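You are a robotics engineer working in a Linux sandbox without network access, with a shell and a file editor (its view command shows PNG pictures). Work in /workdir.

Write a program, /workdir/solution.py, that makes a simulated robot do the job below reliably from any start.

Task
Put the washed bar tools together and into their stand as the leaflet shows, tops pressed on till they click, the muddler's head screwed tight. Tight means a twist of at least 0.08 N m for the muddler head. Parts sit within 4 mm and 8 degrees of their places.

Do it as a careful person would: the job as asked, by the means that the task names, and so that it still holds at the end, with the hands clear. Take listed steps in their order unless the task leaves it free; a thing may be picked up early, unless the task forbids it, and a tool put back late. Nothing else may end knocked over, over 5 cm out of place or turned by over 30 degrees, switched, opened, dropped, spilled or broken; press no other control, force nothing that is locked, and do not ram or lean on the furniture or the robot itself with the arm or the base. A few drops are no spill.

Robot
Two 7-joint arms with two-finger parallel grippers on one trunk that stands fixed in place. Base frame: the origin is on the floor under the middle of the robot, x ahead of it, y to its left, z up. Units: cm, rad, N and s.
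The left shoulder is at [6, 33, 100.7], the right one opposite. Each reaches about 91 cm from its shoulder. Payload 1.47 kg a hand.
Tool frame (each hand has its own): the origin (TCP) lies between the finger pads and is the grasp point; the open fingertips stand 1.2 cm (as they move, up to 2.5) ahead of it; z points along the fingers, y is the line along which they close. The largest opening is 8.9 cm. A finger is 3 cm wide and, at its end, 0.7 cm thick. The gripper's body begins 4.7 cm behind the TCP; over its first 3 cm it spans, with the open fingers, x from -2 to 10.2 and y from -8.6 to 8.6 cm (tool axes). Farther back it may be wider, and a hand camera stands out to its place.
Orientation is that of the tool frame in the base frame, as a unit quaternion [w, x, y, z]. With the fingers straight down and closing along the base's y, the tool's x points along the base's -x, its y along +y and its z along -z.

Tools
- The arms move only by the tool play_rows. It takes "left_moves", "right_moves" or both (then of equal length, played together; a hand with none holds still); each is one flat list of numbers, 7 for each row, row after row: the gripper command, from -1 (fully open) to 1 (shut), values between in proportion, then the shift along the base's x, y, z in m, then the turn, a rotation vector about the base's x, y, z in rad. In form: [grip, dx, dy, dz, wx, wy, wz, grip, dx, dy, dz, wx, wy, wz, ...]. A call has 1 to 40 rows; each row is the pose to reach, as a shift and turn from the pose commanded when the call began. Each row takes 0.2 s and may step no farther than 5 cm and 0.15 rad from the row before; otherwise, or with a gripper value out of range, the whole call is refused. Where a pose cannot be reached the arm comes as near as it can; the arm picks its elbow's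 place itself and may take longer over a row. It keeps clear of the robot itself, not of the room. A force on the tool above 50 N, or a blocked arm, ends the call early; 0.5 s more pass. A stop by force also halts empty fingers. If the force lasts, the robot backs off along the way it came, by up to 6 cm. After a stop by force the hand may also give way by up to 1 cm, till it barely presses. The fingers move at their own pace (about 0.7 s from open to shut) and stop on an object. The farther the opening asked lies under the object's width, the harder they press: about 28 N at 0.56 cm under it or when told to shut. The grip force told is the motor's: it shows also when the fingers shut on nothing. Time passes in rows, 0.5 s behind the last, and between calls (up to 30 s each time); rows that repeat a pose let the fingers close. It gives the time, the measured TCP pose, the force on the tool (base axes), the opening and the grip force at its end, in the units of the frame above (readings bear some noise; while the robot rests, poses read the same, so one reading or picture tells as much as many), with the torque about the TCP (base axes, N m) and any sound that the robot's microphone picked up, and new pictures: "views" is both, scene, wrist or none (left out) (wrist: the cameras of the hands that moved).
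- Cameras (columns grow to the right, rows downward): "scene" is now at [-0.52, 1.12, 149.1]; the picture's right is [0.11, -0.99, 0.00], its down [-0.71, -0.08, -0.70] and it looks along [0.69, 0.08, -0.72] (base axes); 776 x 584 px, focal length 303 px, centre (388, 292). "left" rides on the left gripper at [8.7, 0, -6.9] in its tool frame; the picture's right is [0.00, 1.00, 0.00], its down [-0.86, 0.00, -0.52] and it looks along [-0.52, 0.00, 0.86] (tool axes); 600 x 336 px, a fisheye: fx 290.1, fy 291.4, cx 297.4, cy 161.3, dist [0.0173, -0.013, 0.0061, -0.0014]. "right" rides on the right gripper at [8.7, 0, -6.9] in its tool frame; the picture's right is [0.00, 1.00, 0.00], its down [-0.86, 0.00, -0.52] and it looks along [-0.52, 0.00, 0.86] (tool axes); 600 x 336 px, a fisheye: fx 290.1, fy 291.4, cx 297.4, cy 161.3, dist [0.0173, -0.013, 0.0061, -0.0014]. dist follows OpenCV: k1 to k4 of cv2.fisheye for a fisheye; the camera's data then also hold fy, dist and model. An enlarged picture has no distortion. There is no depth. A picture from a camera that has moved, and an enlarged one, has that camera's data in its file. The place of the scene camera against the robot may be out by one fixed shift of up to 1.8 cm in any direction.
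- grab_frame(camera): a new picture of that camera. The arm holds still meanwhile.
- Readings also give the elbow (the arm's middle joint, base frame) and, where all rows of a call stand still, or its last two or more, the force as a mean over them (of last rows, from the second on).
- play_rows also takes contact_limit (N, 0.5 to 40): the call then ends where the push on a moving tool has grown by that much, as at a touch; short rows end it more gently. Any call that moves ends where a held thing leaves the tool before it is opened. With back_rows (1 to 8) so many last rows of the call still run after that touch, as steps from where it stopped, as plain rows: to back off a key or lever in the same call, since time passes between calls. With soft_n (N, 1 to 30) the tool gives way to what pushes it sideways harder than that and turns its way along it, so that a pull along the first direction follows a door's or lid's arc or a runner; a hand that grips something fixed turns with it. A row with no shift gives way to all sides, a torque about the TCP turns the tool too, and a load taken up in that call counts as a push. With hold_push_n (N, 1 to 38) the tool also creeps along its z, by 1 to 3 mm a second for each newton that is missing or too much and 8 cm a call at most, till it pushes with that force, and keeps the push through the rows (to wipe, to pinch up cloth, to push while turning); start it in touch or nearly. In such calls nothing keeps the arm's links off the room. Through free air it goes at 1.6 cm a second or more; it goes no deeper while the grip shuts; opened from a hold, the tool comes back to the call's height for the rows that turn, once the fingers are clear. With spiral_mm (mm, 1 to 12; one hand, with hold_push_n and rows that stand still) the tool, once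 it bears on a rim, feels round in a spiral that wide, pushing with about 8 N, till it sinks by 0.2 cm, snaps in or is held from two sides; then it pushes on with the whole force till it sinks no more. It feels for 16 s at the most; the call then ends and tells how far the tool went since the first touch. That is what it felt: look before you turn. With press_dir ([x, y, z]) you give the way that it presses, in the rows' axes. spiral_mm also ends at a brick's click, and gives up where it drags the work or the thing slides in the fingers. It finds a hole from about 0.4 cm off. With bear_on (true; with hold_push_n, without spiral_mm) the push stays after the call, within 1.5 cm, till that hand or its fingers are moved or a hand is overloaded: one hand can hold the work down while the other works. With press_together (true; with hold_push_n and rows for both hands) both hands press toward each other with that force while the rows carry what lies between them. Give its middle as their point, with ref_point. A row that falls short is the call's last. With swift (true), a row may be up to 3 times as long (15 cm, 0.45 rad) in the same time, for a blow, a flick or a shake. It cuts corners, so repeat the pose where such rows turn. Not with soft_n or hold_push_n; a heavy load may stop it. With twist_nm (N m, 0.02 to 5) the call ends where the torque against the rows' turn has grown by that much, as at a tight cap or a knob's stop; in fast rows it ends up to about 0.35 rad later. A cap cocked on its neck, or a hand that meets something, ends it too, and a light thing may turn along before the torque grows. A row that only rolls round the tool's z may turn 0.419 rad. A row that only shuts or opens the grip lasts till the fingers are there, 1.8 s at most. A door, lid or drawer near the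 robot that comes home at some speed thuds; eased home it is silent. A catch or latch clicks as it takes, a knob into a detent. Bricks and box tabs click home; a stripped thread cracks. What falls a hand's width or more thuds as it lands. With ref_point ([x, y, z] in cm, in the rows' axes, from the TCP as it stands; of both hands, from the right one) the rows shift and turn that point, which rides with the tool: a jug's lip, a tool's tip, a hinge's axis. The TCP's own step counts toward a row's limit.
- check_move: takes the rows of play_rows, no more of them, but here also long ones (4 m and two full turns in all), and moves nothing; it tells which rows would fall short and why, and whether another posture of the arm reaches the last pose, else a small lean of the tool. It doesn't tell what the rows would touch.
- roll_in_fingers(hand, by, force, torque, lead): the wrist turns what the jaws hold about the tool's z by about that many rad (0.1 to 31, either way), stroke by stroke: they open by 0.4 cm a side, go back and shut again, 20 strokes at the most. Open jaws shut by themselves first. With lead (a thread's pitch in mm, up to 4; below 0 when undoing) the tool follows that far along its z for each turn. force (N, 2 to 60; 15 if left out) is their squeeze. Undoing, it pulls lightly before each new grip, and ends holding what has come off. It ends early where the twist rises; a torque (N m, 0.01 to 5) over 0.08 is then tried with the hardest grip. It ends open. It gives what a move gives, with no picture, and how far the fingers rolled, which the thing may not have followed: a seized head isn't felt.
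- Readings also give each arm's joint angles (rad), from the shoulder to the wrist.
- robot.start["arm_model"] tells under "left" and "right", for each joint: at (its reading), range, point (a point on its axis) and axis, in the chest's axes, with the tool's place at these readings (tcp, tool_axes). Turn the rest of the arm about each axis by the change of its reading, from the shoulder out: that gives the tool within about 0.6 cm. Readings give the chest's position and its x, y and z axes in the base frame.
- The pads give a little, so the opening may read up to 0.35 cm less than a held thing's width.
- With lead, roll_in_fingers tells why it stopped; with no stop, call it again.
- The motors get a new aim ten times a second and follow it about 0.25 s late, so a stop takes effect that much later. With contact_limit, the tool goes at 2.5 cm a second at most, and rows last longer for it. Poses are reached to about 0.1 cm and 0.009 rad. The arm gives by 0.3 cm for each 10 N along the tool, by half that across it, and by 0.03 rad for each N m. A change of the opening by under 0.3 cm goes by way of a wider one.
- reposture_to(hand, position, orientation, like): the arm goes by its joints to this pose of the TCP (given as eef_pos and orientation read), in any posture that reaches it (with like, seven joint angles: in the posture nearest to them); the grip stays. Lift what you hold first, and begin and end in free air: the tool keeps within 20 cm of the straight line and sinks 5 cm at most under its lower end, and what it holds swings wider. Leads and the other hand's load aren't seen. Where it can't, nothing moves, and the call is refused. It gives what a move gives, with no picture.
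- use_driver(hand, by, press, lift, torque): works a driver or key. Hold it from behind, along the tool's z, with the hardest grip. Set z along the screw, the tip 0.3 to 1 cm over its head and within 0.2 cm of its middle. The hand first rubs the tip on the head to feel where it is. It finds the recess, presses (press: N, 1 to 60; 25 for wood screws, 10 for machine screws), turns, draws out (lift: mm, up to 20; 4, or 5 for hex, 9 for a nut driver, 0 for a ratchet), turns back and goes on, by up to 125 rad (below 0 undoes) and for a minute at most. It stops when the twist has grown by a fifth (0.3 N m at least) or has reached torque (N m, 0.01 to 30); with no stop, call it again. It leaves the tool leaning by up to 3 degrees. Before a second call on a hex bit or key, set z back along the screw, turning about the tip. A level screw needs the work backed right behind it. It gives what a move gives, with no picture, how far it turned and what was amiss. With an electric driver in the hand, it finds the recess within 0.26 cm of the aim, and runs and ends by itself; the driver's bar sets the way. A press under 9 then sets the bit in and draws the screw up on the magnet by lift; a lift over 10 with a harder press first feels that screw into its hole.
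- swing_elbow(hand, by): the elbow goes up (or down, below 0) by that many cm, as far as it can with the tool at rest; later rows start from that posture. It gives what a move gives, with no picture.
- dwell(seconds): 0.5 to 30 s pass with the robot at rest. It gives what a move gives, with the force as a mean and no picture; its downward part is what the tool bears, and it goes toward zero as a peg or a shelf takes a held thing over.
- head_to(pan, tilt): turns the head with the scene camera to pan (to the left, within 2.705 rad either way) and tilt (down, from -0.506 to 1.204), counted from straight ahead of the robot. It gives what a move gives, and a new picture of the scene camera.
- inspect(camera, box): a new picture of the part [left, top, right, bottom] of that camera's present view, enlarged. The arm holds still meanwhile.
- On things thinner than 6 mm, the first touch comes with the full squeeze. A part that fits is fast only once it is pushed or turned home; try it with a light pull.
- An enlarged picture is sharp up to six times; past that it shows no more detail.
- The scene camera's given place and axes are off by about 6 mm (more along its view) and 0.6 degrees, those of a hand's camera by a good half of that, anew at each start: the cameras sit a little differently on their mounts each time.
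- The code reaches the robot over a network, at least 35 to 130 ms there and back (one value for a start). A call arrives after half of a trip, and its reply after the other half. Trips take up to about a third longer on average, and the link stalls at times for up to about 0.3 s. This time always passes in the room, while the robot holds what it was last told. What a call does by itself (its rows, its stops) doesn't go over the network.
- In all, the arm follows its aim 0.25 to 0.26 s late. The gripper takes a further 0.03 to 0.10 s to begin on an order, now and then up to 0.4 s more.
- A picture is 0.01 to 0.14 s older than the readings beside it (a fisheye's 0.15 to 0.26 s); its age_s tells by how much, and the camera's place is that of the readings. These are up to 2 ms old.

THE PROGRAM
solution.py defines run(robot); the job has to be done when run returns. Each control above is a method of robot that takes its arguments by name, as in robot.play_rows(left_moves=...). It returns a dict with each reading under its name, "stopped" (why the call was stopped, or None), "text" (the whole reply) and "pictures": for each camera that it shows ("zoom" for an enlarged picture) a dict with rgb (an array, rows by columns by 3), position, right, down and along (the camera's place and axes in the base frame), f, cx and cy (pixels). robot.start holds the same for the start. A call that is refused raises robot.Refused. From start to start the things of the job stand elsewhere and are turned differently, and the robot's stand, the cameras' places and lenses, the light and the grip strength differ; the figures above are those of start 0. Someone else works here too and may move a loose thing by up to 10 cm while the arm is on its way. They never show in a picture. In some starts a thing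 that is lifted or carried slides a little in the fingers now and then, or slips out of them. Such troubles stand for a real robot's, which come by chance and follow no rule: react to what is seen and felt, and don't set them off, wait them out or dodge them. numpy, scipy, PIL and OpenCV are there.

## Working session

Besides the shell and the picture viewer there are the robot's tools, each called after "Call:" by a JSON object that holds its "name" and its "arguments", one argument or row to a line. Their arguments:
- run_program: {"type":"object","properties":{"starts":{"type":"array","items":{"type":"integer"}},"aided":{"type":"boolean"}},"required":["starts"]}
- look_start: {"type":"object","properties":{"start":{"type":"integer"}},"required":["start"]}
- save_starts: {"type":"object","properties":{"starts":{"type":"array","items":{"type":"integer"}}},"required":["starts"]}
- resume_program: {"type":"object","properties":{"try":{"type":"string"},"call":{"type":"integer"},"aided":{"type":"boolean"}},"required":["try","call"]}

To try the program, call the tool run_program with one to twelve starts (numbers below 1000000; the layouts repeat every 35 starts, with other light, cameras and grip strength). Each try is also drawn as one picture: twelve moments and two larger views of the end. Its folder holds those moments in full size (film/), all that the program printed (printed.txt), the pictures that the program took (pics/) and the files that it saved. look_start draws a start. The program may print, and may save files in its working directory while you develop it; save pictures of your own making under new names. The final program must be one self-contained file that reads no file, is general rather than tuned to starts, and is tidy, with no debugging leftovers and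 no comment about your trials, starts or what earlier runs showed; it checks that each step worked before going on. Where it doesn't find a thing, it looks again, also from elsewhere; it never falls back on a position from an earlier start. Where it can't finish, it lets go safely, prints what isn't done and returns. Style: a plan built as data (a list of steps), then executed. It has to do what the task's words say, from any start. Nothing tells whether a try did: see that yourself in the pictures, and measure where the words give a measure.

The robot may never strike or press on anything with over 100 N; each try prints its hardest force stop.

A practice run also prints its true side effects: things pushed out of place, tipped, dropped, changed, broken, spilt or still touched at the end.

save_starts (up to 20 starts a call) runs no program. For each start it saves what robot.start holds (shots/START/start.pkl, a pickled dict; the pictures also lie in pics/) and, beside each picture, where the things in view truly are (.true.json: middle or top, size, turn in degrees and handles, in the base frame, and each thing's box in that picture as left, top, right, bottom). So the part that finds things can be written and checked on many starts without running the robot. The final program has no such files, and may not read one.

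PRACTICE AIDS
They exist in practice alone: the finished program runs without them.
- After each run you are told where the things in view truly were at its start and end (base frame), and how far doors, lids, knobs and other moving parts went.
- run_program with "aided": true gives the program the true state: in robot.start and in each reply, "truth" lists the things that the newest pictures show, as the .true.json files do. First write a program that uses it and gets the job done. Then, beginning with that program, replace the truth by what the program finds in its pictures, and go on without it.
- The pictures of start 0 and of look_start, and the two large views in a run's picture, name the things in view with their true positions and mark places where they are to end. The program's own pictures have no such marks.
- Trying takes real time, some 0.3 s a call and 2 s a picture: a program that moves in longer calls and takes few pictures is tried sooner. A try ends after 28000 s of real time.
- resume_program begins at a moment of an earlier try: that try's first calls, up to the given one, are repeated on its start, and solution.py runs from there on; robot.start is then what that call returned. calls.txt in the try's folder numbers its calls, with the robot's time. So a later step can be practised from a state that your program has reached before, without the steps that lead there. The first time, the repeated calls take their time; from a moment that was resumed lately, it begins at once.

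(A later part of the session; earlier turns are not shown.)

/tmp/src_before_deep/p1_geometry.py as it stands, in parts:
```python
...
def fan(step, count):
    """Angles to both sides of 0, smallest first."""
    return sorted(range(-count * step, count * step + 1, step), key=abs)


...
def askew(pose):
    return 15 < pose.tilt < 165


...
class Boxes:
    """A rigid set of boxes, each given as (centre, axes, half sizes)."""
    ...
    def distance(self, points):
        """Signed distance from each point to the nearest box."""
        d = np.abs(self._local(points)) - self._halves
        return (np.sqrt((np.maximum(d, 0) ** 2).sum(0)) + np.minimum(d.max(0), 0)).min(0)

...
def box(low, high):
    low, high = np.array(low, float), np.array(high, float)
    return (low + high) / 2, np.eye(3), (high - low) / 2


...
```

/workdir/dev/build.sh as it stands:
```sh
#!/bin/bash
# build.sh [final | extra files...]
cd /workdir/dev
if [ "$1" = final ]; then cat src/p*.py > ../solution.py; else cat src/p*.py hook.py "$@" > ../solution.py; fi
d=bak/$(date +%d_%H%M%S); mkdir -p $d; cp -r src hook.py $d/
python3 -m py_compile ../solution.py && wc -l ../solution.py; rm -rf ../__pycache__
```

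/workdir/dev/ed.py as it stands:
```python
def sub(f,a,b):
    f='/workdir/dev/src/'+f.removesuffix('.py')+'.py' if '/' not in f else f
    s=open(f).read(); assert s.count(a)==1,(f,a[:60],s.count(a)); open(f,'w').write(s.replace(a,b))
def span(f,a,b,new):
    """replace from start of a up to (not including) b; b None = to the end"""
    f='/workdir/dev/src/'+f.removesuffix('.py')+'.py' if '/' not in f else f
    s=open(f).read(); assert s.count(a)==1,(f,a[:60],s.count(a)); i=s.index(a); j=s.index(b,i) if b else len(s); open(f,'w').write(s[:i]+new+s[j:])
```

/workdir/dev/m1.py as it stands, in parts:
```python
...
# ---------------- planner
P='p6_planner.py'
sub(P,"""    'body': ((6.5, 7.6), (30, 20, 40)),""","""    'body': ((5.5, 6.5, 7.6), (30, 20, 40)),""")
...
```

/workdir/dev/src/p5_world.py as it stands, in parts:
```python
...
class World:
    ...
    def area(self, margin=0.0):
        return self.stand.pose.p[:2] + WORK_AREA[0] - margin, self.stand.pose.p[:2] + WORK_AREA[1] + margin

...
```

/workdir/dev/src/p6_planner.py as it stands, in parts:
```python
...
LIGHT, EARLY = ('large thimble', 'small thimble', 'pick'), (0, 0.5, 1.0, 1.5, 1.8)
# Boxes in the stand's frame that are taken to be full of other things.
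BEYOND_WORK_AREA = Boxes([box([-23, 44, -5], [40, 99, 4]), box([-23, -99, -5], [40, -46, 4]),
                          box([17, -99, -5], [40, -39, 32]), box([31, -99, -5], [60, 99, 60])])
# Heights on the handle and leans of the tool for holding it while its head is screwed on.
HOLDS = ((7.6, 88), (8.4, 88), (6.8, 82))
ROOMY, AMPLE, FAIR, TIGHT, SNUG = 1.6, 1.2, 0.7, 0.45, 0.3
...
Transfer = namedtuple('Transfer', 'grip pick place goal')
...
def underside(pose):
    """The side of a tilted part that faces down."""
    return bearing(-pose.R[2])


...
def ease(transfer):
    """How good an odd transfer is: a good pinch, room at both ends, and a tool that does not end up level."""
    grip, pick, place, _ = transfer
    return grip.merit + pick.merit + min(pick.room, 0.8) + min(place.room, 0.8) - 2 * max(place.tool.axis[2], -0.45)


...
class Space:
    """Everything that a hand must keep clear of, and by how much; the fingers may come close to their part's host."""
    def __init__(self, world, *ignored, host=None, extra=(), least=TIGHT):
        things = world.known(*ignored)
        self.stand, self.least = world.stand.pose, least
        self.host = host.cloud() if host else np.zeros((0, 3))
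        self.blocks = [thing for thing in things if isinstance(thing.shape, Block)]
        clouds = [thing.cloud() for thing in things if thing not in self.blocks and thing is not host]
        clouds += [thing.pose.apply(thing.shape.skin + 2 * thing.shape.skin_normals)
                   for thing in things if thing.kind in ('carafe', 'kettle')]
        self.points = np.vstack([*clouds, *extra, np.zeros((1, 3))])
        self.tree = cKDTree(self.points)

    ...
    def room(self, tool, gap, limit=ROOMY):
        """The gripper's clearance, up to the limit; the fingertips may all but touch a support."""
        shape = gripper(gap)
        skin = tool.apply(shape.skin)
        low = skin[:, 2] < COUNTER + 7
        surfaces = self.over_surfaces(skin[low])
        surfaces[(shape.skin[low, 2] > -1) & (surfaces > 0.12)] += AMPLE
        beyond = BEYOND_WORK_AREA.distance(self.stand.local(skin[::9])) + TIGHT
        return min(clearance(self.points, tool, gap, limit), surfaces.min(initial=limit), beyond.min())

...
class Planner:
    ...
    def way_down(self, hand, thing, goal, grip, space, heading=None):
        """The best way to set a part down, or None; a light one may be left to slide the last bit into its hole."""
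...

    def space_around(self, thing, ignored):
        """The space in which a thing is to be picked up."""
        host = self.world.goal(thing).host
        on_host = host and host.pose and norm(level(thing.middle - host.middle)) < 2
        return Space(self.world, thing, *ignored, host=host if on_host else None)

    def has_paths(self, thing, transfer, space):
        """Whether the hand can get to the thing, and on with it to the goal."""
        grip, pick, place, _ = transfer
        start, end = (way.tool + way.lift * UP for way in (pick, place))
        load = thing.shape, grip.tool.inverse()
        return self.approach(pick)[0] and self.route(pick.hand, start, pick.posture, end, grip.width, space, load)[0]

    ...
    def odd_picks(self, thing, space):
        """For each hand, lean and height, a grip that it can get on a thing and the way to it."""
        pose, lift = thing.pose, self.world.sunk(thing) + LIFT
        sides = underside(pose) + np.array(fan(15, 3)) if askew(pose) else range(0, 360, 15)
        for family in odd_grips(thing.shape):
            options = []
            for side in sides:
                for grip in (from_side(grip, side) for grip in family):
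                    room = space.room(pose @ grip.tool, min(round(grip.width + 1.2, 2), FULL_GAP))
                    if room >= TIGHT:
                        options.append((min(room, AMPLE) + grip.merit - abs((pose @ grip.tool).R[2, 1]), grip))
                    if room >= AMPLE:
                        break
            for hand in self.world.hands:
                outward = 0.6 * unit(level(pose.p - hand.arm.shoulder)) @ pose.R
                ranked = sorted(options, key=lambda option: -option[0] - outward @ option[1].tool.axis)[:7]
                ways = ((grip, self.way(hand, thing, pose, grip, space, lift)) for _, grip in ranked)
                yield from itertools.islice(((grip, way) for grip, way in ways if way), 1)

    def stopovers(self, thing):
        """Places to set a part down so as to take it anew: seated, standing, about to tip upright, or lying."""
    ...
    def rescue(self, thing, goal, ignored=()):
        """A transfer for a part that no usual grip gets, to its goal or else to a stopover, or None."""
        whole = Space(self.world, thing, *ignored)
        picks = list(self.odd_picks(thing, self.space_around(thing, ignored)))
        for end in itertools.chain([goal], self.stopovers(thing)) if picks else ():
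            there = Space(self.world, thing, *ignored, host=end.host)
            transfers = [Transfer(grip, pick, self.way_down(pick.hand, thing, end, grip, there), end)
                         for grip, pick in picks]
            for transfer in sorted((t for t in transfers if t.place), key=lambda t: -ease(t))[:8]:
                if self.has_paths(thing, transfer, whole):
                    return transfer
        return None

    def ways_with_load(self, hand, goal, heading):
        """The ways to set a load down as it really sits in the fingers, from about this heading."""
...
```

```bash
cd /workdir/dev; export OMP_NUM_THREADS=1; (timeout 560 python3 dry.py 0 10 > /tmp/dry1.txt 2>&1 &) ; cat src/p2_arm.py; cat fall2.py
```

```text
# --------------------------------------------------------------------------
# Arms and grippers
# --------------------------------------------------------------------------

FULL_GAP = 8.9
FINGER_HALF_WIDTH = 1.5
EASY_POSTURE = np.array([0.0, -0.2, 0.0, 1.9, 0.0, 1.0, 0.0])
LEVEL_POSTURE = np.array([-0.08, 0.72, 0.66, 1.9, -2.8, 0.9, 2.6])
GAPS = (0, 1, 2.2, 4.5, 6.7, 8.9)


def fingertip(gap):
    """How far the fingertips stand ahead of the TCP."""
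    return np.interp(gap, GAPS, (2.45, 2.55, 2.55, 2.45, 2.0, 1.2))


@functools.lru_cache(64)
def gripper(gap):
    """The gripper's shape in the tool frame: fingers, their links, body, camera and wrist."""
    tip, y = fingertip(gap), gap / 2
    link_y = np.interp(gap, GAPS, (5.1, 5.6, 6.2, 7.2, 7.9, 8.6))
    link_z = np.interp(gap, GAPS, (-3.7, -3.9, -4.1, -4.6, -5.6, -6.9))
    boxes = [box([-2.3, -5.1, -8], [2.3, 5.1, -4.7]), box([-3.7, -5.1, -16], [3.7, 5.1, -8]),
             box([-5.8, -1.6, -12.2], [-3, 1.6, -8.1]), box([-3.8, -3.8, -29], [3.8, 5.5, -16]),
             box([7.4, -1.7, -10], [11.1, 1.7, -6.4]), bar([3.7, 0, -12.5], [9.2, 0, -9], 1.2, 1, (0, 1, 0))]
    for s in (1, -1):
        boxes += [bar([0, s * (y + 0.45), tip], [0, s * (y + 0.45), tip - 2], FINGER_HALF_WIDTH, 0.45),
                  bar([0, s * (y + 0.75), tip - 2], [0, s * (y + 0.75), tip - 5], FINGER_HALF_WIDTH, 0.75),
                  bar([0, s * (y + 1), tip - 4.5], [0, s * (link_y - 0.3), link_z - 0.3], 0.9, 0.6),
                  bar([0, s * (link_y - 0.6), link_z], [0, s * 4.3, -9.5], 0.9, 0.6)]
    return Boxes(boxes)


class Kinematics:
    """One arm's joints, and how they follow the tool."""

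    def __init__(self, model, chest):
        self.zero = np.array(model['at'])
        self.low, self.high = np.array(model['range']).T
        self.points = chest.apply(model['point'])
        self.axes = unit(np.array(model['axis'])) @ chest.R.T
        self.tool = chest @ Pose(model['tcp'], np.array(model['tool_axes']).T)
        self.shoulder = self.points[0]

    def forward(self, q):
        """The tool's pose, and a point on and the direction of each joint's axis."""
        R, t = np.eye(3), np.zeros(3)
        points, axes = np.empty((7, 3)), np.empty((7, 3))
        for i, (point, axis, angle) in enumerate(zip(self.points, self.axes, q - self.zero)):
            points[i], axes[i] = R @ point + t, R @ axis
            R = R @ turn(axis * angle)
            t = points[i] - R @ point
        return Pose(t, R) @ self.tool, points, axes

    def solve(self, pose, q, rounds=60):
        """The joint angles nearest to q that give the pose, or None."""
        for _ in range(rounds):
            tool, points, axes = self.forward(q)
            error = np.r_[(pose.p - tool.p) / 30, rotvec(pose.R @ tool.R.T)]
            if norm(error) < 2e-3:
                return q
            J = np.vstack([np.cross(axes, tool.p - points).T / 30, axes.T])
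            dq = J.T @ np.linalg.solve(J @ J.T + 1e-3 * np.eye(6), error)
            q = np.clip(q + dq * min(1, 0.3 / np.abs(dq).max()), self.low, self.high)
        return None

    def limbs(self, q):
        """The shape of the arm from the shoulder to the wrist, whose motor stands out to one side."""
        tool, points, axes = self.forward(q)
        shoulder, elbow, wrist = points[[1, 3, 5]]
        return Boxes([bar(shoulder, elbow, 5.5, 5.5, axes[3]), bar(elbow, wrist, 5.5, 5.5, axes[3]),
                      bar(wrist, tool.apply([0, 0, -24]), 5.5, 5.5, axes[5]),
                      bar(wrist, wrist + 9.5 * axes[5], 4.8, 4.8, axes[4])])

    def easy(self, q):
        """Whether a posture keeps off the joints' stops and off full stretch."""
        return (q > self.low + 0.08).all() and (q < self.high - 0.08).all() and q[3] > 0.62

    def sways(self, q):
        """Whether the arm does not come to rest in a posture, as both its shoulder and its wrist stand straight."""
        return abs(q[1]) < 0.15 and abs(q[5]) < 0.12

    def follow(self, q, poses):
        """The postures along a row of poses, or None where the arm cannot follow smoothly."""
        postures = []
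        for pose in poses:
            new = self.solve(pose, q, 8)
            if new is None or not self.easy(new) or np.abs(new - q).max() > 0.6:
                return None
            q = new
            postures.append(q)
        return postures


class Link:
    """The connection to the robot; keeps its newest readings and what it heard."""

    def __init__(self, robot):
        self.robot = robot
        self.readings = robot.start
        self.sounds = []

    def call(self, name, **arguments):
        try:
            reply = getattr(self.robot, name)(**arguments)
        except self.robot.Refused as refusal:
            raise Blocked(f'{name} was refused: {refusal}') from None
        if 'left_eef_pos' in reply:
            self.readings = reply
        for text in reply['text'].splitlines():
            if text.startswith('heard:'):
                self.sounds += text[6:].replace(',', ' ').split()
        return reply


class Hand:
    """One arm with its gripper and its load, whose pose in the tool frame is hold, and was first_hold when taken."""

    def __init__(self, link, name):
        start = link.readings
        self.link, self.name = link, name
        self.side = 1 if name == 'left' else -1
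        chest = Pose(start['chest position'], np.array(start['chest axes']).T)
        self.arm = Kinematics(start['arm_model'][name], chest)
        self.aim, self.opening = self.pose, FULL_GAP
        self.load, self.hold, self.first_hold, self.load_width = None, None, None, 0
        self.way_out, self.free_opening, self.origin = None, FULL_GAP, None

    def reading(self, what):
        return np.array(self.link.readings[f'{self.name}_{what}'], float)

    @property
    def pose(self):
        w, x, y, z = self.reading('orientation')
        return Pose(self.reading('eef_pos'), Rotation.from_quat([x, y, z, w]).as_matrix())

    @property
    def gap(self):
        return round(float(self.reading('finger_gap')), 2)

    @property
    def joints(self):
        return self.reading('joint angles')

    def heading_to(self, point):
        return bearing(point - self.arm.shoulder)

    def pinch(self, pose):
        """The point of a part's axis that is nearest to the middle of the pads."""
        return pose.apply(pose.local(self.pose.apply([0, 0, 1.5]))[2] * UP)

    def take(self, thing):
        """Note that the fingers hold the thing, and have brought its axis midway between them."""
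        tool, pose = self.pose, thing.pose
        closing, pinch = tool.R[:, 1], self.pinch(pose)
        pose = pose.turned(turn(np.cross(closing, pose.axis) * (closing @ pose.axis)), pinch)
        thing.pose = pose + closing * (closing @ (tool.p - pinch))
        self.load, self.load_width = thing, self.gap
        self.hold = self.first_hold = tool.inverse() @ thing.pose

    def _mind_load(self, stopped):
        thing = self.load
        if thing:
            thing.pose = self.pose @ self.hold
            if self.gap < 0.45 * self.load_width or 'left the tool' in (stopped or ''):
                self.load = None
                thing.lose(astray=True)
                raise Trouble(f'the {thing.name} left the fingers')

    def play(self, poses, opening=None, **options):
        """Pass through the poses, one a row. Returns why it stopped, or None."""
        if opening is not None:
            self.opening = min(opening, FULL_GAP)
        stopped = None
        while poses and not stopped:
            batch, poses = poses[:40], poses[40:]
            rows = [np.r_[1 - 2 * self.opening / FULL_GAP, (pose.p - self.aim.p) / 100,
                          rotvec(pose.R @ self.aim.R.T)] for pose in batch]
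            stopped = self.link.call('play_rows', **{f'{self.name}_moves': np.ravel(rows).tolist()},
                                     **options)['stopped']
            self.aim = self.pose if stopped or 'hold_push_n' in options else batch[-1]
            self._mind_load(stopped)
        return stopped

    def _arrive(self, pose, stopped=None):
        miss = norm(self.pose.p - pose.p)
        if miss > 0.6:
            self.aim = self.pose
        if stopped or miss > 2.0:
            raise Blocked(f'the {self.name} hand stopped: {stopped or "it fell short"}')

    def _touch(self, rows, force):
        stopped = self.play(rows, contact_limit=force)
        if stopped and 'as much as was asked' not in stopped:
            raise Blocked(f'the {self.name} hand stopped: {stopped}')
        if 'leant on' in self.link.readings['text']:
            raise Blocked(f'the {self.name} arm touched something')
        return bool(stopped)

    def move(self, *poses, opening=None):
        """Go through free air by straight lines, and check that the tool got there."""
        rows = []
        for a, b in zip([self.aim, *poses], poses):
            rows += rows[-1:] + line(a, b, 2.5 if self.load else 4.0)
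        self._arrive(poses[-1], self.play(rows, opening))

    def carry(self, *poses):
        """Take the load gently along straight lines; False if it touched something, and has backed off."""
        rows = [self.aim, *polyline([self.aim, *poses], 2.0)]
        if self._touch(rows[1:], 4):
            self.move(rows[max(0, np.argmin([norm(row.p - self.pose.p) for row in rows]) - 1)])
            return False
        self._arrive(poses[-1])
        return True

    def rise(self, z):
        """Go up to a height, or as near to it as the arm gets."""
        if self.aim.p[2] < z:
            self.play(line(self.aim, self.aim.at_height(z), 4.0))
            self.aim = self.pose

    def feel(self, shift, force, step):
        """Go slowly by a shift; True if something was touched on the way."""
        return self._touch(line(self.aim, self.aim + shift, step), force)

    def grip(self, opening):
        self.play([self.aim], opening)

    def trim(self, tip, goal, tolerance=0.05):
        """Take up the joints' play: bring tip (tool frame) to goal."""
        for _ in range(4):
            error = goal - self.pose.apply(tip)
            if norm(error * [1, 1, 0.25]) < tolerance:
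                return
            self.move(self.aim + error * max(0.65, 1 - 0.1 / norm(error)))

    def swing(self, pose, posture):
        """Go to a pose by the joints, ending in the given posture."""
        x, y, z, w = Rotation.from_matrix(pose.R).as_quat()
        stopped = self.link.call('reposture_to', hand=self.name, position=pose.p.tolist(),
                                 orientation=[w, x, y, z], like=list(posture))['stopped']
        self.aim = self.pose if stopped else pose
        self._mind_load(stopped)
        if stopped:
            raise Blocked(f'the {self.name} hand stopped: {stopped}')
from fall import *
F=[x for f in sorted(glob.glob('falls*.pkl')) for x in pickle.load(open(f,'rb'))]
if __name__=='__main__':
    only=pickle.load(open('stuck.pkl','rb')) if len(ARG)>1 else range(len(F))
    for i in list(only)[int(ARG[0])::2]:
        seed,name,st=F[i]; j=restore(st); t=j.world[name]; t0=time.time(); goal=j.world.goal(t)
        ign=[x for x in j.world.known(t) if x.name in LOOSE and x.on_counter()]
        r=j.planner.rescue(t,goal,ign)
        print(i,name.replace(' ','_'),'NONE' if not r else 'goal' if r.goal is goal else 'stop','%.0f'%(time.time()-t0),(t.middle-j.world.stand.pose.p).round(1),round(bearing(t.pose.axis)),flush=True)
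```

```bash
cd /workdir/dev; cat > _e.py <<'EOF'
from ed import *
sub('p6_planner', """# Boxes in the stand's frame that are taken to be full of other things.
BEYOND_WORK_AREA = Boxes([box([-23, 44, -5], [40, 99, 4]), box([-23, -99, -5], [40, -46, 4]),
                          box([17, -99, -5], [40, -39, 32]), box([31, -99, -5], [60, 99, 60])])
""", """# Boxes in the stand's frame that are taken to be full of other things: tall ones, and low ones beside the work area.
BACKGROUND = [box([17, -99, -5], [40, -39, 32]), box([31, -99, -5], [60, 99, 60])]
SIDELINES = [box([-23, 44, -5], [40, 99, 4]), box([-23, -99, -5], [40, -46, 4])]
""")
sub('p6_planner', """        self.stand, self.least = world.stand.pose, least
""", """        self.stand, self.least = world.stand.pose, least
        self.beyond = Boxes(BACKGROUND + SIDELINES * (least > SNUG))
""")
sub('p6_planner', "beyond = BEYOND_WORK_AREA.distance(", "beyond = self.beyond.distance(")
sub('p6_planner', """    def space_around(self, thing, ignored):
""", """    def space_around(self, thing, ignored, least=TIGHT):
""")
sub('p6_planner', "host=host if on_host else None)", "host=host if on_host else None, least=least)")
sub('p6_planner', """        sides = underside(pose) + np.array(fan(15, 3)) if askew(pose) else range(0, 360, 15)
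""", """        sides = underside(pose) + np.array(fan(15, 3) if space.least > SNUG else fan(10, 7))
""")
sub('p6_planner', """            for side in sides:
                for grip in (from_side""", """            for side in sides if askew(pose) else range(0, 360, 15):
                for grip in (from_side""")
sub('p6_planner', """                    if room >= TIGHT:
                        options""", """                    if room >= space.least:
                        options""")
sub('p6_planner', """        whole = Space(self.world, thing, *ignored)
        picks = list(self.odd_picks(thing, self.space_around(thing, ignored)))
        for end in itertools.chain([goal], self.stopovers(thing)) if picks else ():
            there = Space(self.world, thing, *ignored, host=end.host)
            transfers = [Transfer(grip, pick, self.way_down(pick.hand, thing, end, grip, there), end)
                         for grip, pick in picks]
            for transfer in sorted((t for t in transfers if t.place), key=lambda t: -ease(t))[:8]:
                if self.has_paths(thing, transfer, whole):
                    return transfer
        return None
""", """        whole = Space(self.world, thing, *ignored)
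        for least in (TIGHT, SNUG):
            picks = list(self.odd_picks(thing, self.space_around(thing, ignored, least)))
            for end in itertools.chain([goal], self.stopovers(thing)) if picks else ():
                there = Space(self.world, thing, *ignored, host=end.host)
                transfers = [Transfer(grip, pick, self.way_down(pick.hand, thing, end, grip, there), end)
                             for grip, pick in picks]
                for transfer in sorted((t for t in transfers if t.place), key=lambda t: -ease(t))[:8]:
                    if self.has_paths(thing, transfer, whole):
                        return transfer
        return None
""")
EOF
cat /tmp/dry1.txt; grep -n "BEYOND_WORK_AREA" -r src *.py | head; cat dry.py | head -120
```

```text
0 [56. -8.] 12s !all done
src/p6_planner.py:27:BEYOND_WORK_AREA = Boxes([box([-23, 44, -5], [40, 99, 4]), box([-23, -99, -5], [40, -46, 4]),
src/p6_planner.py:189:        beyond = BEYOND_WORK_AREA.distance(self.stand.local(skin[::9])) + TIGHT
_e.py:3:BEYOND_WORK_AREA = Boxes([box([-23, 44, -5], [40, 99, 4]), box([-23, -99, -5], [40, -46, 4]),
_e.py:13:sub('p6_planner', "beyond = BEYOND_WORK_AREA.distance(", "beyond = self.beyond.distance(")
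# geometric dry runs of the whole plan on made-up layouts: dry.py FIRST LAST [v]
from rp import *
LAY=pickle.load(open('layouts.pkl','rb')); REC=Rec('020_start50'); V=len(sys.argv)>3
def W_(w): return '%s p%.0f h%.0f r%.1f' % (w.hand.name, 180 - w.tool.tilt, bearing(w.tool.axis), w.room)
def layout(seed):
    rng=np.random.default_rng(seed); ds=list(LAY.values()); d=ds[rng.integers(len(ds))]
    rel=lambda d,n: np.array(d[n][:2])-d['stand'][:2]
    s=np.array([56.2+5*(seed%4),-8.2+5*(seed//4%5)])+rng.normal(0,.05,2)
    j=Job(REC); j.link.readings=dict(REC.at(445).link.readings); w=j.world
    for h in j.hands: h.aim=parked(h)
    w.stand.pose=Pose([*s,84]); w.rack.pose=Pose([*(s+rel(d,'rack')+rng.normal(0,.5,2)),83.8],about_z(d['rack'][3]+rng.normal(0,1)))
    for n in BYSTANDERS: w[n].pose=Pose([*(s+rel(d,n)),80])
    for n in RACKED: w[n].pose=w.rack_seat(w[n]).pose
    for n in LOOSE:
        for _ in range(999):
            m=n if rng.random()<.75 else LOOSE[rng.integers(9)]
            p=Pose([*(s+rel(ds[rng.integers(len(ds))],m)+rng.normal(0,1.2,2)),80]); sp=Space(w,w[n]); c=p.apply(w[n].shape.skin)
            if p.p[0]>s[0]-18.5 and min(norm(level(t.pose.p-p.p))-t.shape.radius-w[n].shape.radius for t in w.known(w.stand,w.rack))>2.5 and all(b.shape.solid.distance(b.pose.local(c*[1,1,0]+82*UP)).min()>2 for b in sp.blocks): break
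        w[n].pose=p
    return j,rng
def sethand(j,h,pose,q,gap):
    x,y,z,w=Rotation.from_matrix(pose.R).as_quat(); h.aim=pose
    j.link.readings.update({h.name+'_eef_pos':pose.p,h.name+'_orientation':[w,x,y,z],h.name+'_joint angles':q,h.name+'_finger_gap':gap})
notes=[]; USED=[]
def reach(j,way,thing):
    h=way.hand; path,_=j.planner.approach(way)
    if not path: raise Blocked(f'there is no clear way to the {thing.name}')
    sethand(j,h,way.tool,way.posture,way.opening)
def convey(j,thing,tr,clicks=False):
    h=tr.pick.hand
    if min(tr.pick.room,tr.place.room)<.65: notes.append('tight %s %s %s'%(thing.name,W_(tr.pick),W_(tr.place)))
    if tr.goal.base: USED.append((thing.name,round(lowest(tr.grip.tool,tr.grip.width),1),round(180-tr.place.tool.tilt),tr.place.early))
    if V: print('  ',thing.name,thing.pose.p.round(1),W_(tr.pick),W_(tr.place),tr.goal.pose.p.round(1))
    with j.trying(tr.pick): reach(j,tr.pick,thing)
    up=tr.pick.tool+(j.world.sunk(thing)+LIFT)*UP; sethand(j,h,up,h.arm.solve(up,tr.pick.posture),round(tr.grip.width+.05,2))
    h.load,h.hold=thing,tr.grip.tool.inverse()@nudge(j.rng.normal(0,1,6)*[.05,.05,.05,.01,.01,.01])
    with j.trying(tr.place): way,path=j.planner.delivery(h,tr.goal,bearing(tr.place.tool.axis))
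    if not path: notes.append('swing '+thing.name)
    if not tr.goal.base: notes.append('aside %s %d,%d'%(thing.name,*(tr.goal.pose.p-j.world.stand.pose.p)[:2]))
    thing.pose=tr.goal.pose@nudge(j.rng.normal(0,1,6)*[.04,.04,0,*[.03 if thing.kind=='pick' else .008]*2,0])
    if clicks: j.fastened.add(thing)
def screw(j,head):
    if not j.world.in_place(head): return j.put(head)
    handle=j.world['handle']; ways=j.make_room(functools.partial(j.planner.screwing,head,handle),head,handle)
    if not ways: raise Stuck('the two hands find no room at the muddler')
    if min(w.room for w in ways)<.7 or ways[1].arc<70: notes.append('tight screw %s %d'%([W_(w) for w in ways],ways[1].arc))
    if V: print('   screw',[W_(w) for w in ways],ways[1].arc)
    for w,t in zip(ways,(handle,head)):
        with j.trying(w): reach(j,w,t)
    j.fastened.add(head)
def home(j,*a):
    j.link.readings=dict(REC.at(445).link.readings)
    for h in j.hands: h.aim=parked(h); h.load=None
Job.convey=convey; Job.tidy_up=Job.park=home; Lookout.keep_track=Lookout.look_over=lambda s:None; Job.begin=lambda s:None
for L in (PLAN,BACK_ROWS): L[:]=[Step(screw,s.part) if s.action is Job.screw else s for s in L]
if __name__=='__main__':
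    import lib,builtins
    for seed in range(int(sys.argv[1]),int(sys.argv[2])):
        t=time.time(); j,rng=layout(seed); j.rng=rng; notes.clear()
        lib.print=lambda *a: notes.append('!'+str(a[0])); J=lib.Job
        class Fake:
            put=J.put
            def __new__(c,r): return j
        lib.Job=Fake; run(None); lib.Job=J
        print(seed,j.world.stand.pose.p[:2].round(),'%.0fs'%(time.time()-t),'; '.join(notes),flush=True)
    import collections
    for k,v in sorted(collections.Counter(USED).items()): print(k[0],*k[1:],'x',v,end=' | ')
```

```bash
cd /workdir/dev; python3 _e.py; cat lib.py | head -20; cat hook.py; bash build.sh; sleep 150; cat /tmp/dry1.txt
```

```text
import glob,pickle,sys,time
for f in sorted(glob.glob('/workdir/dev/src/p*.py')): exec(compile(open(f).read(),f,'exec'))
from cam import tile,save,gam,grid
np.set_printoptions(linewidth=200,suppress=True,precision=3)
TN={'brass shaker body':'body','bitters bottle':'bottle','wooden muddler handle':'handle','large thimble measure':'large thimble','small thimble measure':'small thimble','brass stirrer':'stirrer','cocktail pick':'pick','julep strainer':'julep','lemon reamer':'reamer','brass strainer top':'top','brass shaker cap':'cap','muddler head':'head'}
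def qpose(st,h):
    w,x,y,z=st[h+'_orientation']; return Pose(st[h+'_eef_pos'],Rotation.from_quat([x,y,z,w]).as_matrix())
def load(run):
    L=pickle.load(open(f'/workdir/runs/{run}/log.pkl','rb')); C={'scene':Camera('scene',1.5),'left':Camera('left',.4),'right':Camera('right',.4)}; V=[]
    for e in L:
        g=[(qpose(e['state'],h),gripper(e['state'][h+'_finger_gap']),.03) for h in('left','right')] if e['state'] else []
        v=View(e['pic'],C[e['cam']],g); v.tag=e['tag']; v.truth=e['truth']; v.state=e['state']; V.append(v)
    return V,C
def truths(s):
    from g4 import truth
    out=[]
    for t in truth(s):
        k=TN[t['name']]; out.append(Thing(k,Pose([*t['centre'][:2],t['foot_top_z'][0]],about_z(t['yaw']+90 if k in('stirrer','julep') else 0))))
    return out
def draw(v,things,others=(),sc=1,col=(0,255,0),g=.7):


# ---- development hook: logging only ----
import pickle as _pk, time as _tm, traceback as _tb, builtins as _bi
_S = dict(job=None, log=[], t0=_tm.time(), out=open('trace.txt', 'w'))
def _say(*a):
    job = _S['job']
    _bi.print('#%d t%.0f' % (len(_S['log']), job.link.readings.get('t', 0) if job else 0), *a, file=_S['out'], flush=True)
def print(*a):
    import sys
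    e = sys.exc_info()[1]
    if e is not None and not isinstance(e, Trouble): _say('BUG', _tb.format_exc()); _bi.print('BUG')
    _say('PRINT', *a); _bi.print('#%d' % len(_S['log']), *a)
def _P(p): return None if p is None else (p.p.copy(), p.R.copy())
def _f(p): return 'None' if p is None else '[%.2f %.2f %.2f] tilt %.1f yaw %.0f' % (*p.p, p.tilt, p.yaw)
def _snap():
    j = _S['job']
    return dict(things={n: _P(t.pose) for n, t in j.world.things.items()}, mounts={n: _P(c.mount) for n, c in j.eyes.cameras.items()},
                hands={h.name: (h.load and h.load.name, _P(h.hold), _P(h.aim)) for h in j.hands}, fast=[t.name for t in j.fastened])
_call = Link.call
def _call2(self, name, **k):
    snap = _snap()
    try: r = _call(self, name, **k)
    except Trouble as e:
        _say('REFUSED', name, e); raise
    rec = {a: b for a, b in r.items() if a != 'pictures'}
    rec['pictures'] = {c: {a: b for a, b in p.items() if a != 'rgb'} for c, p in (r.get('pictures') or {}).items()}
    _S['log'].append(dict(name=name, args=k, reply=rec, snap=snap))
    heard = [l for l in r['text'].splitlines() if l.startswith('heard')]
    if heard or r.get('stopped') or 'hold_push_n' in k or 'twist_nm' in k:
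        h = 'left' if 'left_moves' in k or k.get('hand') == 'left' else 'right'
        _say('  ', name, h, {a: b for a, b in k.items() if 'moves' not in a and a != 'press_dir'}, heard, (r.get('stopped') or '')[:90], r.get(h + '_eef_pos'), 'F', r.get(h + '_wrist_force'), 'T', r.get(h + '_torque'), 'g', r.get(h + '_finger_gap'))
    return r
Link.call = _call2
def _wrap(cls, name, show):
    old = getattr(cls, name)
    def new(*a, **k):
        t = _tm.time(); r = old(*a, **k)
        try:
            s = show(r, *a, **k)
            if s: _say(name, s, '(%.0fs)' % (_tm.time() - t))
        except Exception: _say(_tb.format_exc())
        return r
    setattr(cls, name, new)
def _truth(thing, n=2):
    if not thing.pose: return ''
    T = [t for e in _S['log'][-n:][::-1] for t in e['reply'].get('truth') or []]
    T = [t for t in T if thing.kind.split()[-1] in t['name']]
    t = min(T, key=lambda t: norm(np.array(t['centre']) - thing.middle), default=None)
    return '' if not t else 'TRUE d%s yaw %s %s' % (np.round(thing.middle - t['centre'], 2), t['yaw'] + 90, {a: b for a, b in t.items() if 'tilt' in a or 'lean' in a})
def _way(w): return '%s p%.0f h%.0f r%.1f o%.1f z%.1f e%.1f' % (w.hand.name, 180 - w.tool.tilt, bearing(w.tool.axis), w.room, w.opening, lowest(w.tool, w.opening), w.early)
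_fit = fit
def fit(*a, **k):
    r = _fit(*a, **k); _S['best'] = max(_S.get('best', -1), r.score); _S['n'] = _S.get('n', 0) + 1; _S['last'] = r.score; return r
_rl = World.refit_load
def _rl2(self, hand, views):
    old = hand.pose @ hand.hold; _S['best'] = -1; _S['n'] = 0
    try: _rl(self, hand, views)
    finally:
        new = hand.pose @ hand.hold
        _say('in hand', hand.load.name, _f(new), 'moved', np.round(new.p - old.p, 2), 'score %.2f n%d' % (_S['best'], _S['n']), _truth(hand.load))
World.refit_load = _rl2
_wrap(Planner, 'transfer', lambda r, s, thing, *a: thing.name + ' ' + (_way(r.pick) + ' -> ' + _way(r.place) if r else 'NONE'))
_wrap(Planner, 'rescue', lambda r, s, thing, *a: thing.name + ' ' + _f(thing.pose) + ' ' + (_way(r.pick) + ' -> ' + _way(r.place) + ' m%.1f w%.2f ' % (r.grip.merit, r.grip.width) + (r.goal.base.name if r.goal.base else _f(r.goal.pose)) if r else 'NONE'))
_wrap(World, 'fit_fallen', lambda r, s, thing, head, close, point: '%s at %s views %d: %s score %.2f' % (thing.name, np.round(point, 1), len(close), _f(r.pose), r.score))
_wrap(Lookout, 'hunt', lambda r, s, thing, head: '%s %s %s' % (thing.name, _f(thing.pose), _truth(thing, 8)))
_wrap(Hand, 'carry', lambda r, *a: '' if r else 'BUMP')
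_wrap(Planner, 'screwing', lambda r, *a: ' | '.join(_way(w) + ' arc %d' % w.arc for w in r) if r else 'NONE')
_rf = World.refit
def _rf2(*a, **k):
    r = _rf(*a, **k); _S['last'] = r.score; return r
World.refit = _rf2
_wrap(Lookout, 'confirm', lambda r, s, hand, thing, **k: '%s %s score %.2f %s stand %s' % (thing.name, _f(thing.pose), _S['last'], _truth(thing), np.round(s.world.stand.pose.p[:2], 2)))
_id = Lookout.identify
def _id2(s, views):
    m = s.world.missing(); t = _tm.time(); _id(s, views)
    if m: _say('identify', [(x.name, _f(x.pose), x.faint) for x in m] if len(m) < 6 else [x.name for x in s.world.missing()], '(%.0fs)' % (_tm.time() - t))
Lookout.identify = _id2
_wrap(Job, 'twist', lambda r, s, *a: '%.3f screwed %d' % (r, s.screwed))
_wrap(Lookout, 'look_over', lambda r, s: 'missing %s' % [t.name for t in s.world.missing()])
_wrap(Lookout, 'survey', lambda r, s: '\n' + '\n'.join('      %s %s' % (n, _f(t.pose)) for n, t in s.world.things.items()))
_wrap(Job, 'lower', lambda r, s, hand, goal, early: '%s %s short %.2f off %s' % (hand.load.name, r, s.short_of(hand, goal), np.round(((hand.pose @ hand.hold).p - goal.pose.p)[:2], 2)))
_wrap(Job, 'close_on', lambda r, s, hand, thing, width: '%s gap %.2f of %.2f F%s' % (thing.name, hand.gap, width, hand.reading('wrist_force')))
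_init = Job.__init__
def _init2(self, robot):
    _init(self, robot); _S['job'] = self
Job.__init__ = _init2
_att = attempt
def attempt(job, step):
    _say('=====', step.action.__name__, step.part); r = _att(job, step); _dump(job.link.robot); return r
def _dump(robot):
    st = {a: b for a, b in robot.start.items() if a != 'pictures'}
    st['pictures'] = {c: {a: b for a, b in p.items() if a != 'rgb'} for c, p in robot.start['pictures'].items()}
    _pk.dump(dict(start=st, log=_S['log'], end=_snap()), open('log.pkl', 'wb'))
_run = run
def run(robot):
    try: _run(robot)
    except Exception:
        _say(_tb.format_exc()); _bi.print(_tb.format_exc()[-400:])
    finally:
        import resource; _dump(robot); _say('real time %.0f s cpu %.0f s mem %.0f MB' % (_tm.time() - _S['t0'], _tm.process_time(), resource.getrusage(0).ru_maxrss / 1e3))
2771 ../solution.py
0 [56. -8.] 12s !all done
1 [61. -8.] 11s !all done
2 [66. -8.] 17s tight stirrer 2 right p33 h-8 r0.6 right p33 h-12 r0.7; tight julep right p46 h46 r0.5 right p46 h42 r1.6; aside small thimble -13,4; !all done
3 [71. -8.] 14s aside large thimble -13,5; !all done
4 [56. -3.] 17s aside large thimble -13,4; !all done
5 [61. -3.] 12s aside reamer -11,-37; !all done
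6 [66. -3.] 10s !all done
7 [71. -3.] 16s aside reamer -9,-39; swing bottle; !all done
8 [56.  2.] 14s aside reamer -7,-39; !all done
9 [61.  2.] 11s !all done
body 5.5 30 0 x 10 | bottle 3.6 40 0 x 6 | bottle 3.6 48 0 x 3 | bottle 3.6 56 0 x 1 | cap 0.5 15 0 x 2 | cap 0.5 25 0 x 8 | handle 7.8 20 0 x 1 | handle 7.8 30 0 x 9 | head 0.5 14 0 x 3 | head 0.5 22 0 x 7 | julep 3.8 46 0 x 10 | large thimble 2.1 30 1.5 x 10 | pick 1 3.6 58 0 x 8 | pick 1 3.6 64 0 x 2 | pick 2 3.6 58 0 x 10 | pick 3 3.6 58 0 x 8 | pick 3 3.6 64 0 x 2 | pick 4 3.6 58 0 x 10 | pourer 1.6 20 0 x 10 | reamer 3.6 64 0 x 6 | reamer 7.3 30 0 x 4 | small thimble 2.1 20 1.8 x 1 | small thimble 2.1 40 1.5 x 9 | stirrer 1 9.4 33 0 x 10 | stirrer 2 8.0 33 0 x 1 | stirrer 2 9.4 33 0 x 8 | stirrer 2 9.4 40 0 x 1 | top 3.9 25 0 x 10 | 
```

```bash
cd /workdir/dev; export OMP_NUM_THREADS=1; nohup nice -n 19 sh -c 'python3 fall2.py 0 stuck; python3 fall2.py 1 stuck' > /tmp/fall2_new.txt 2>&1 &
```

```text
(no output)
```

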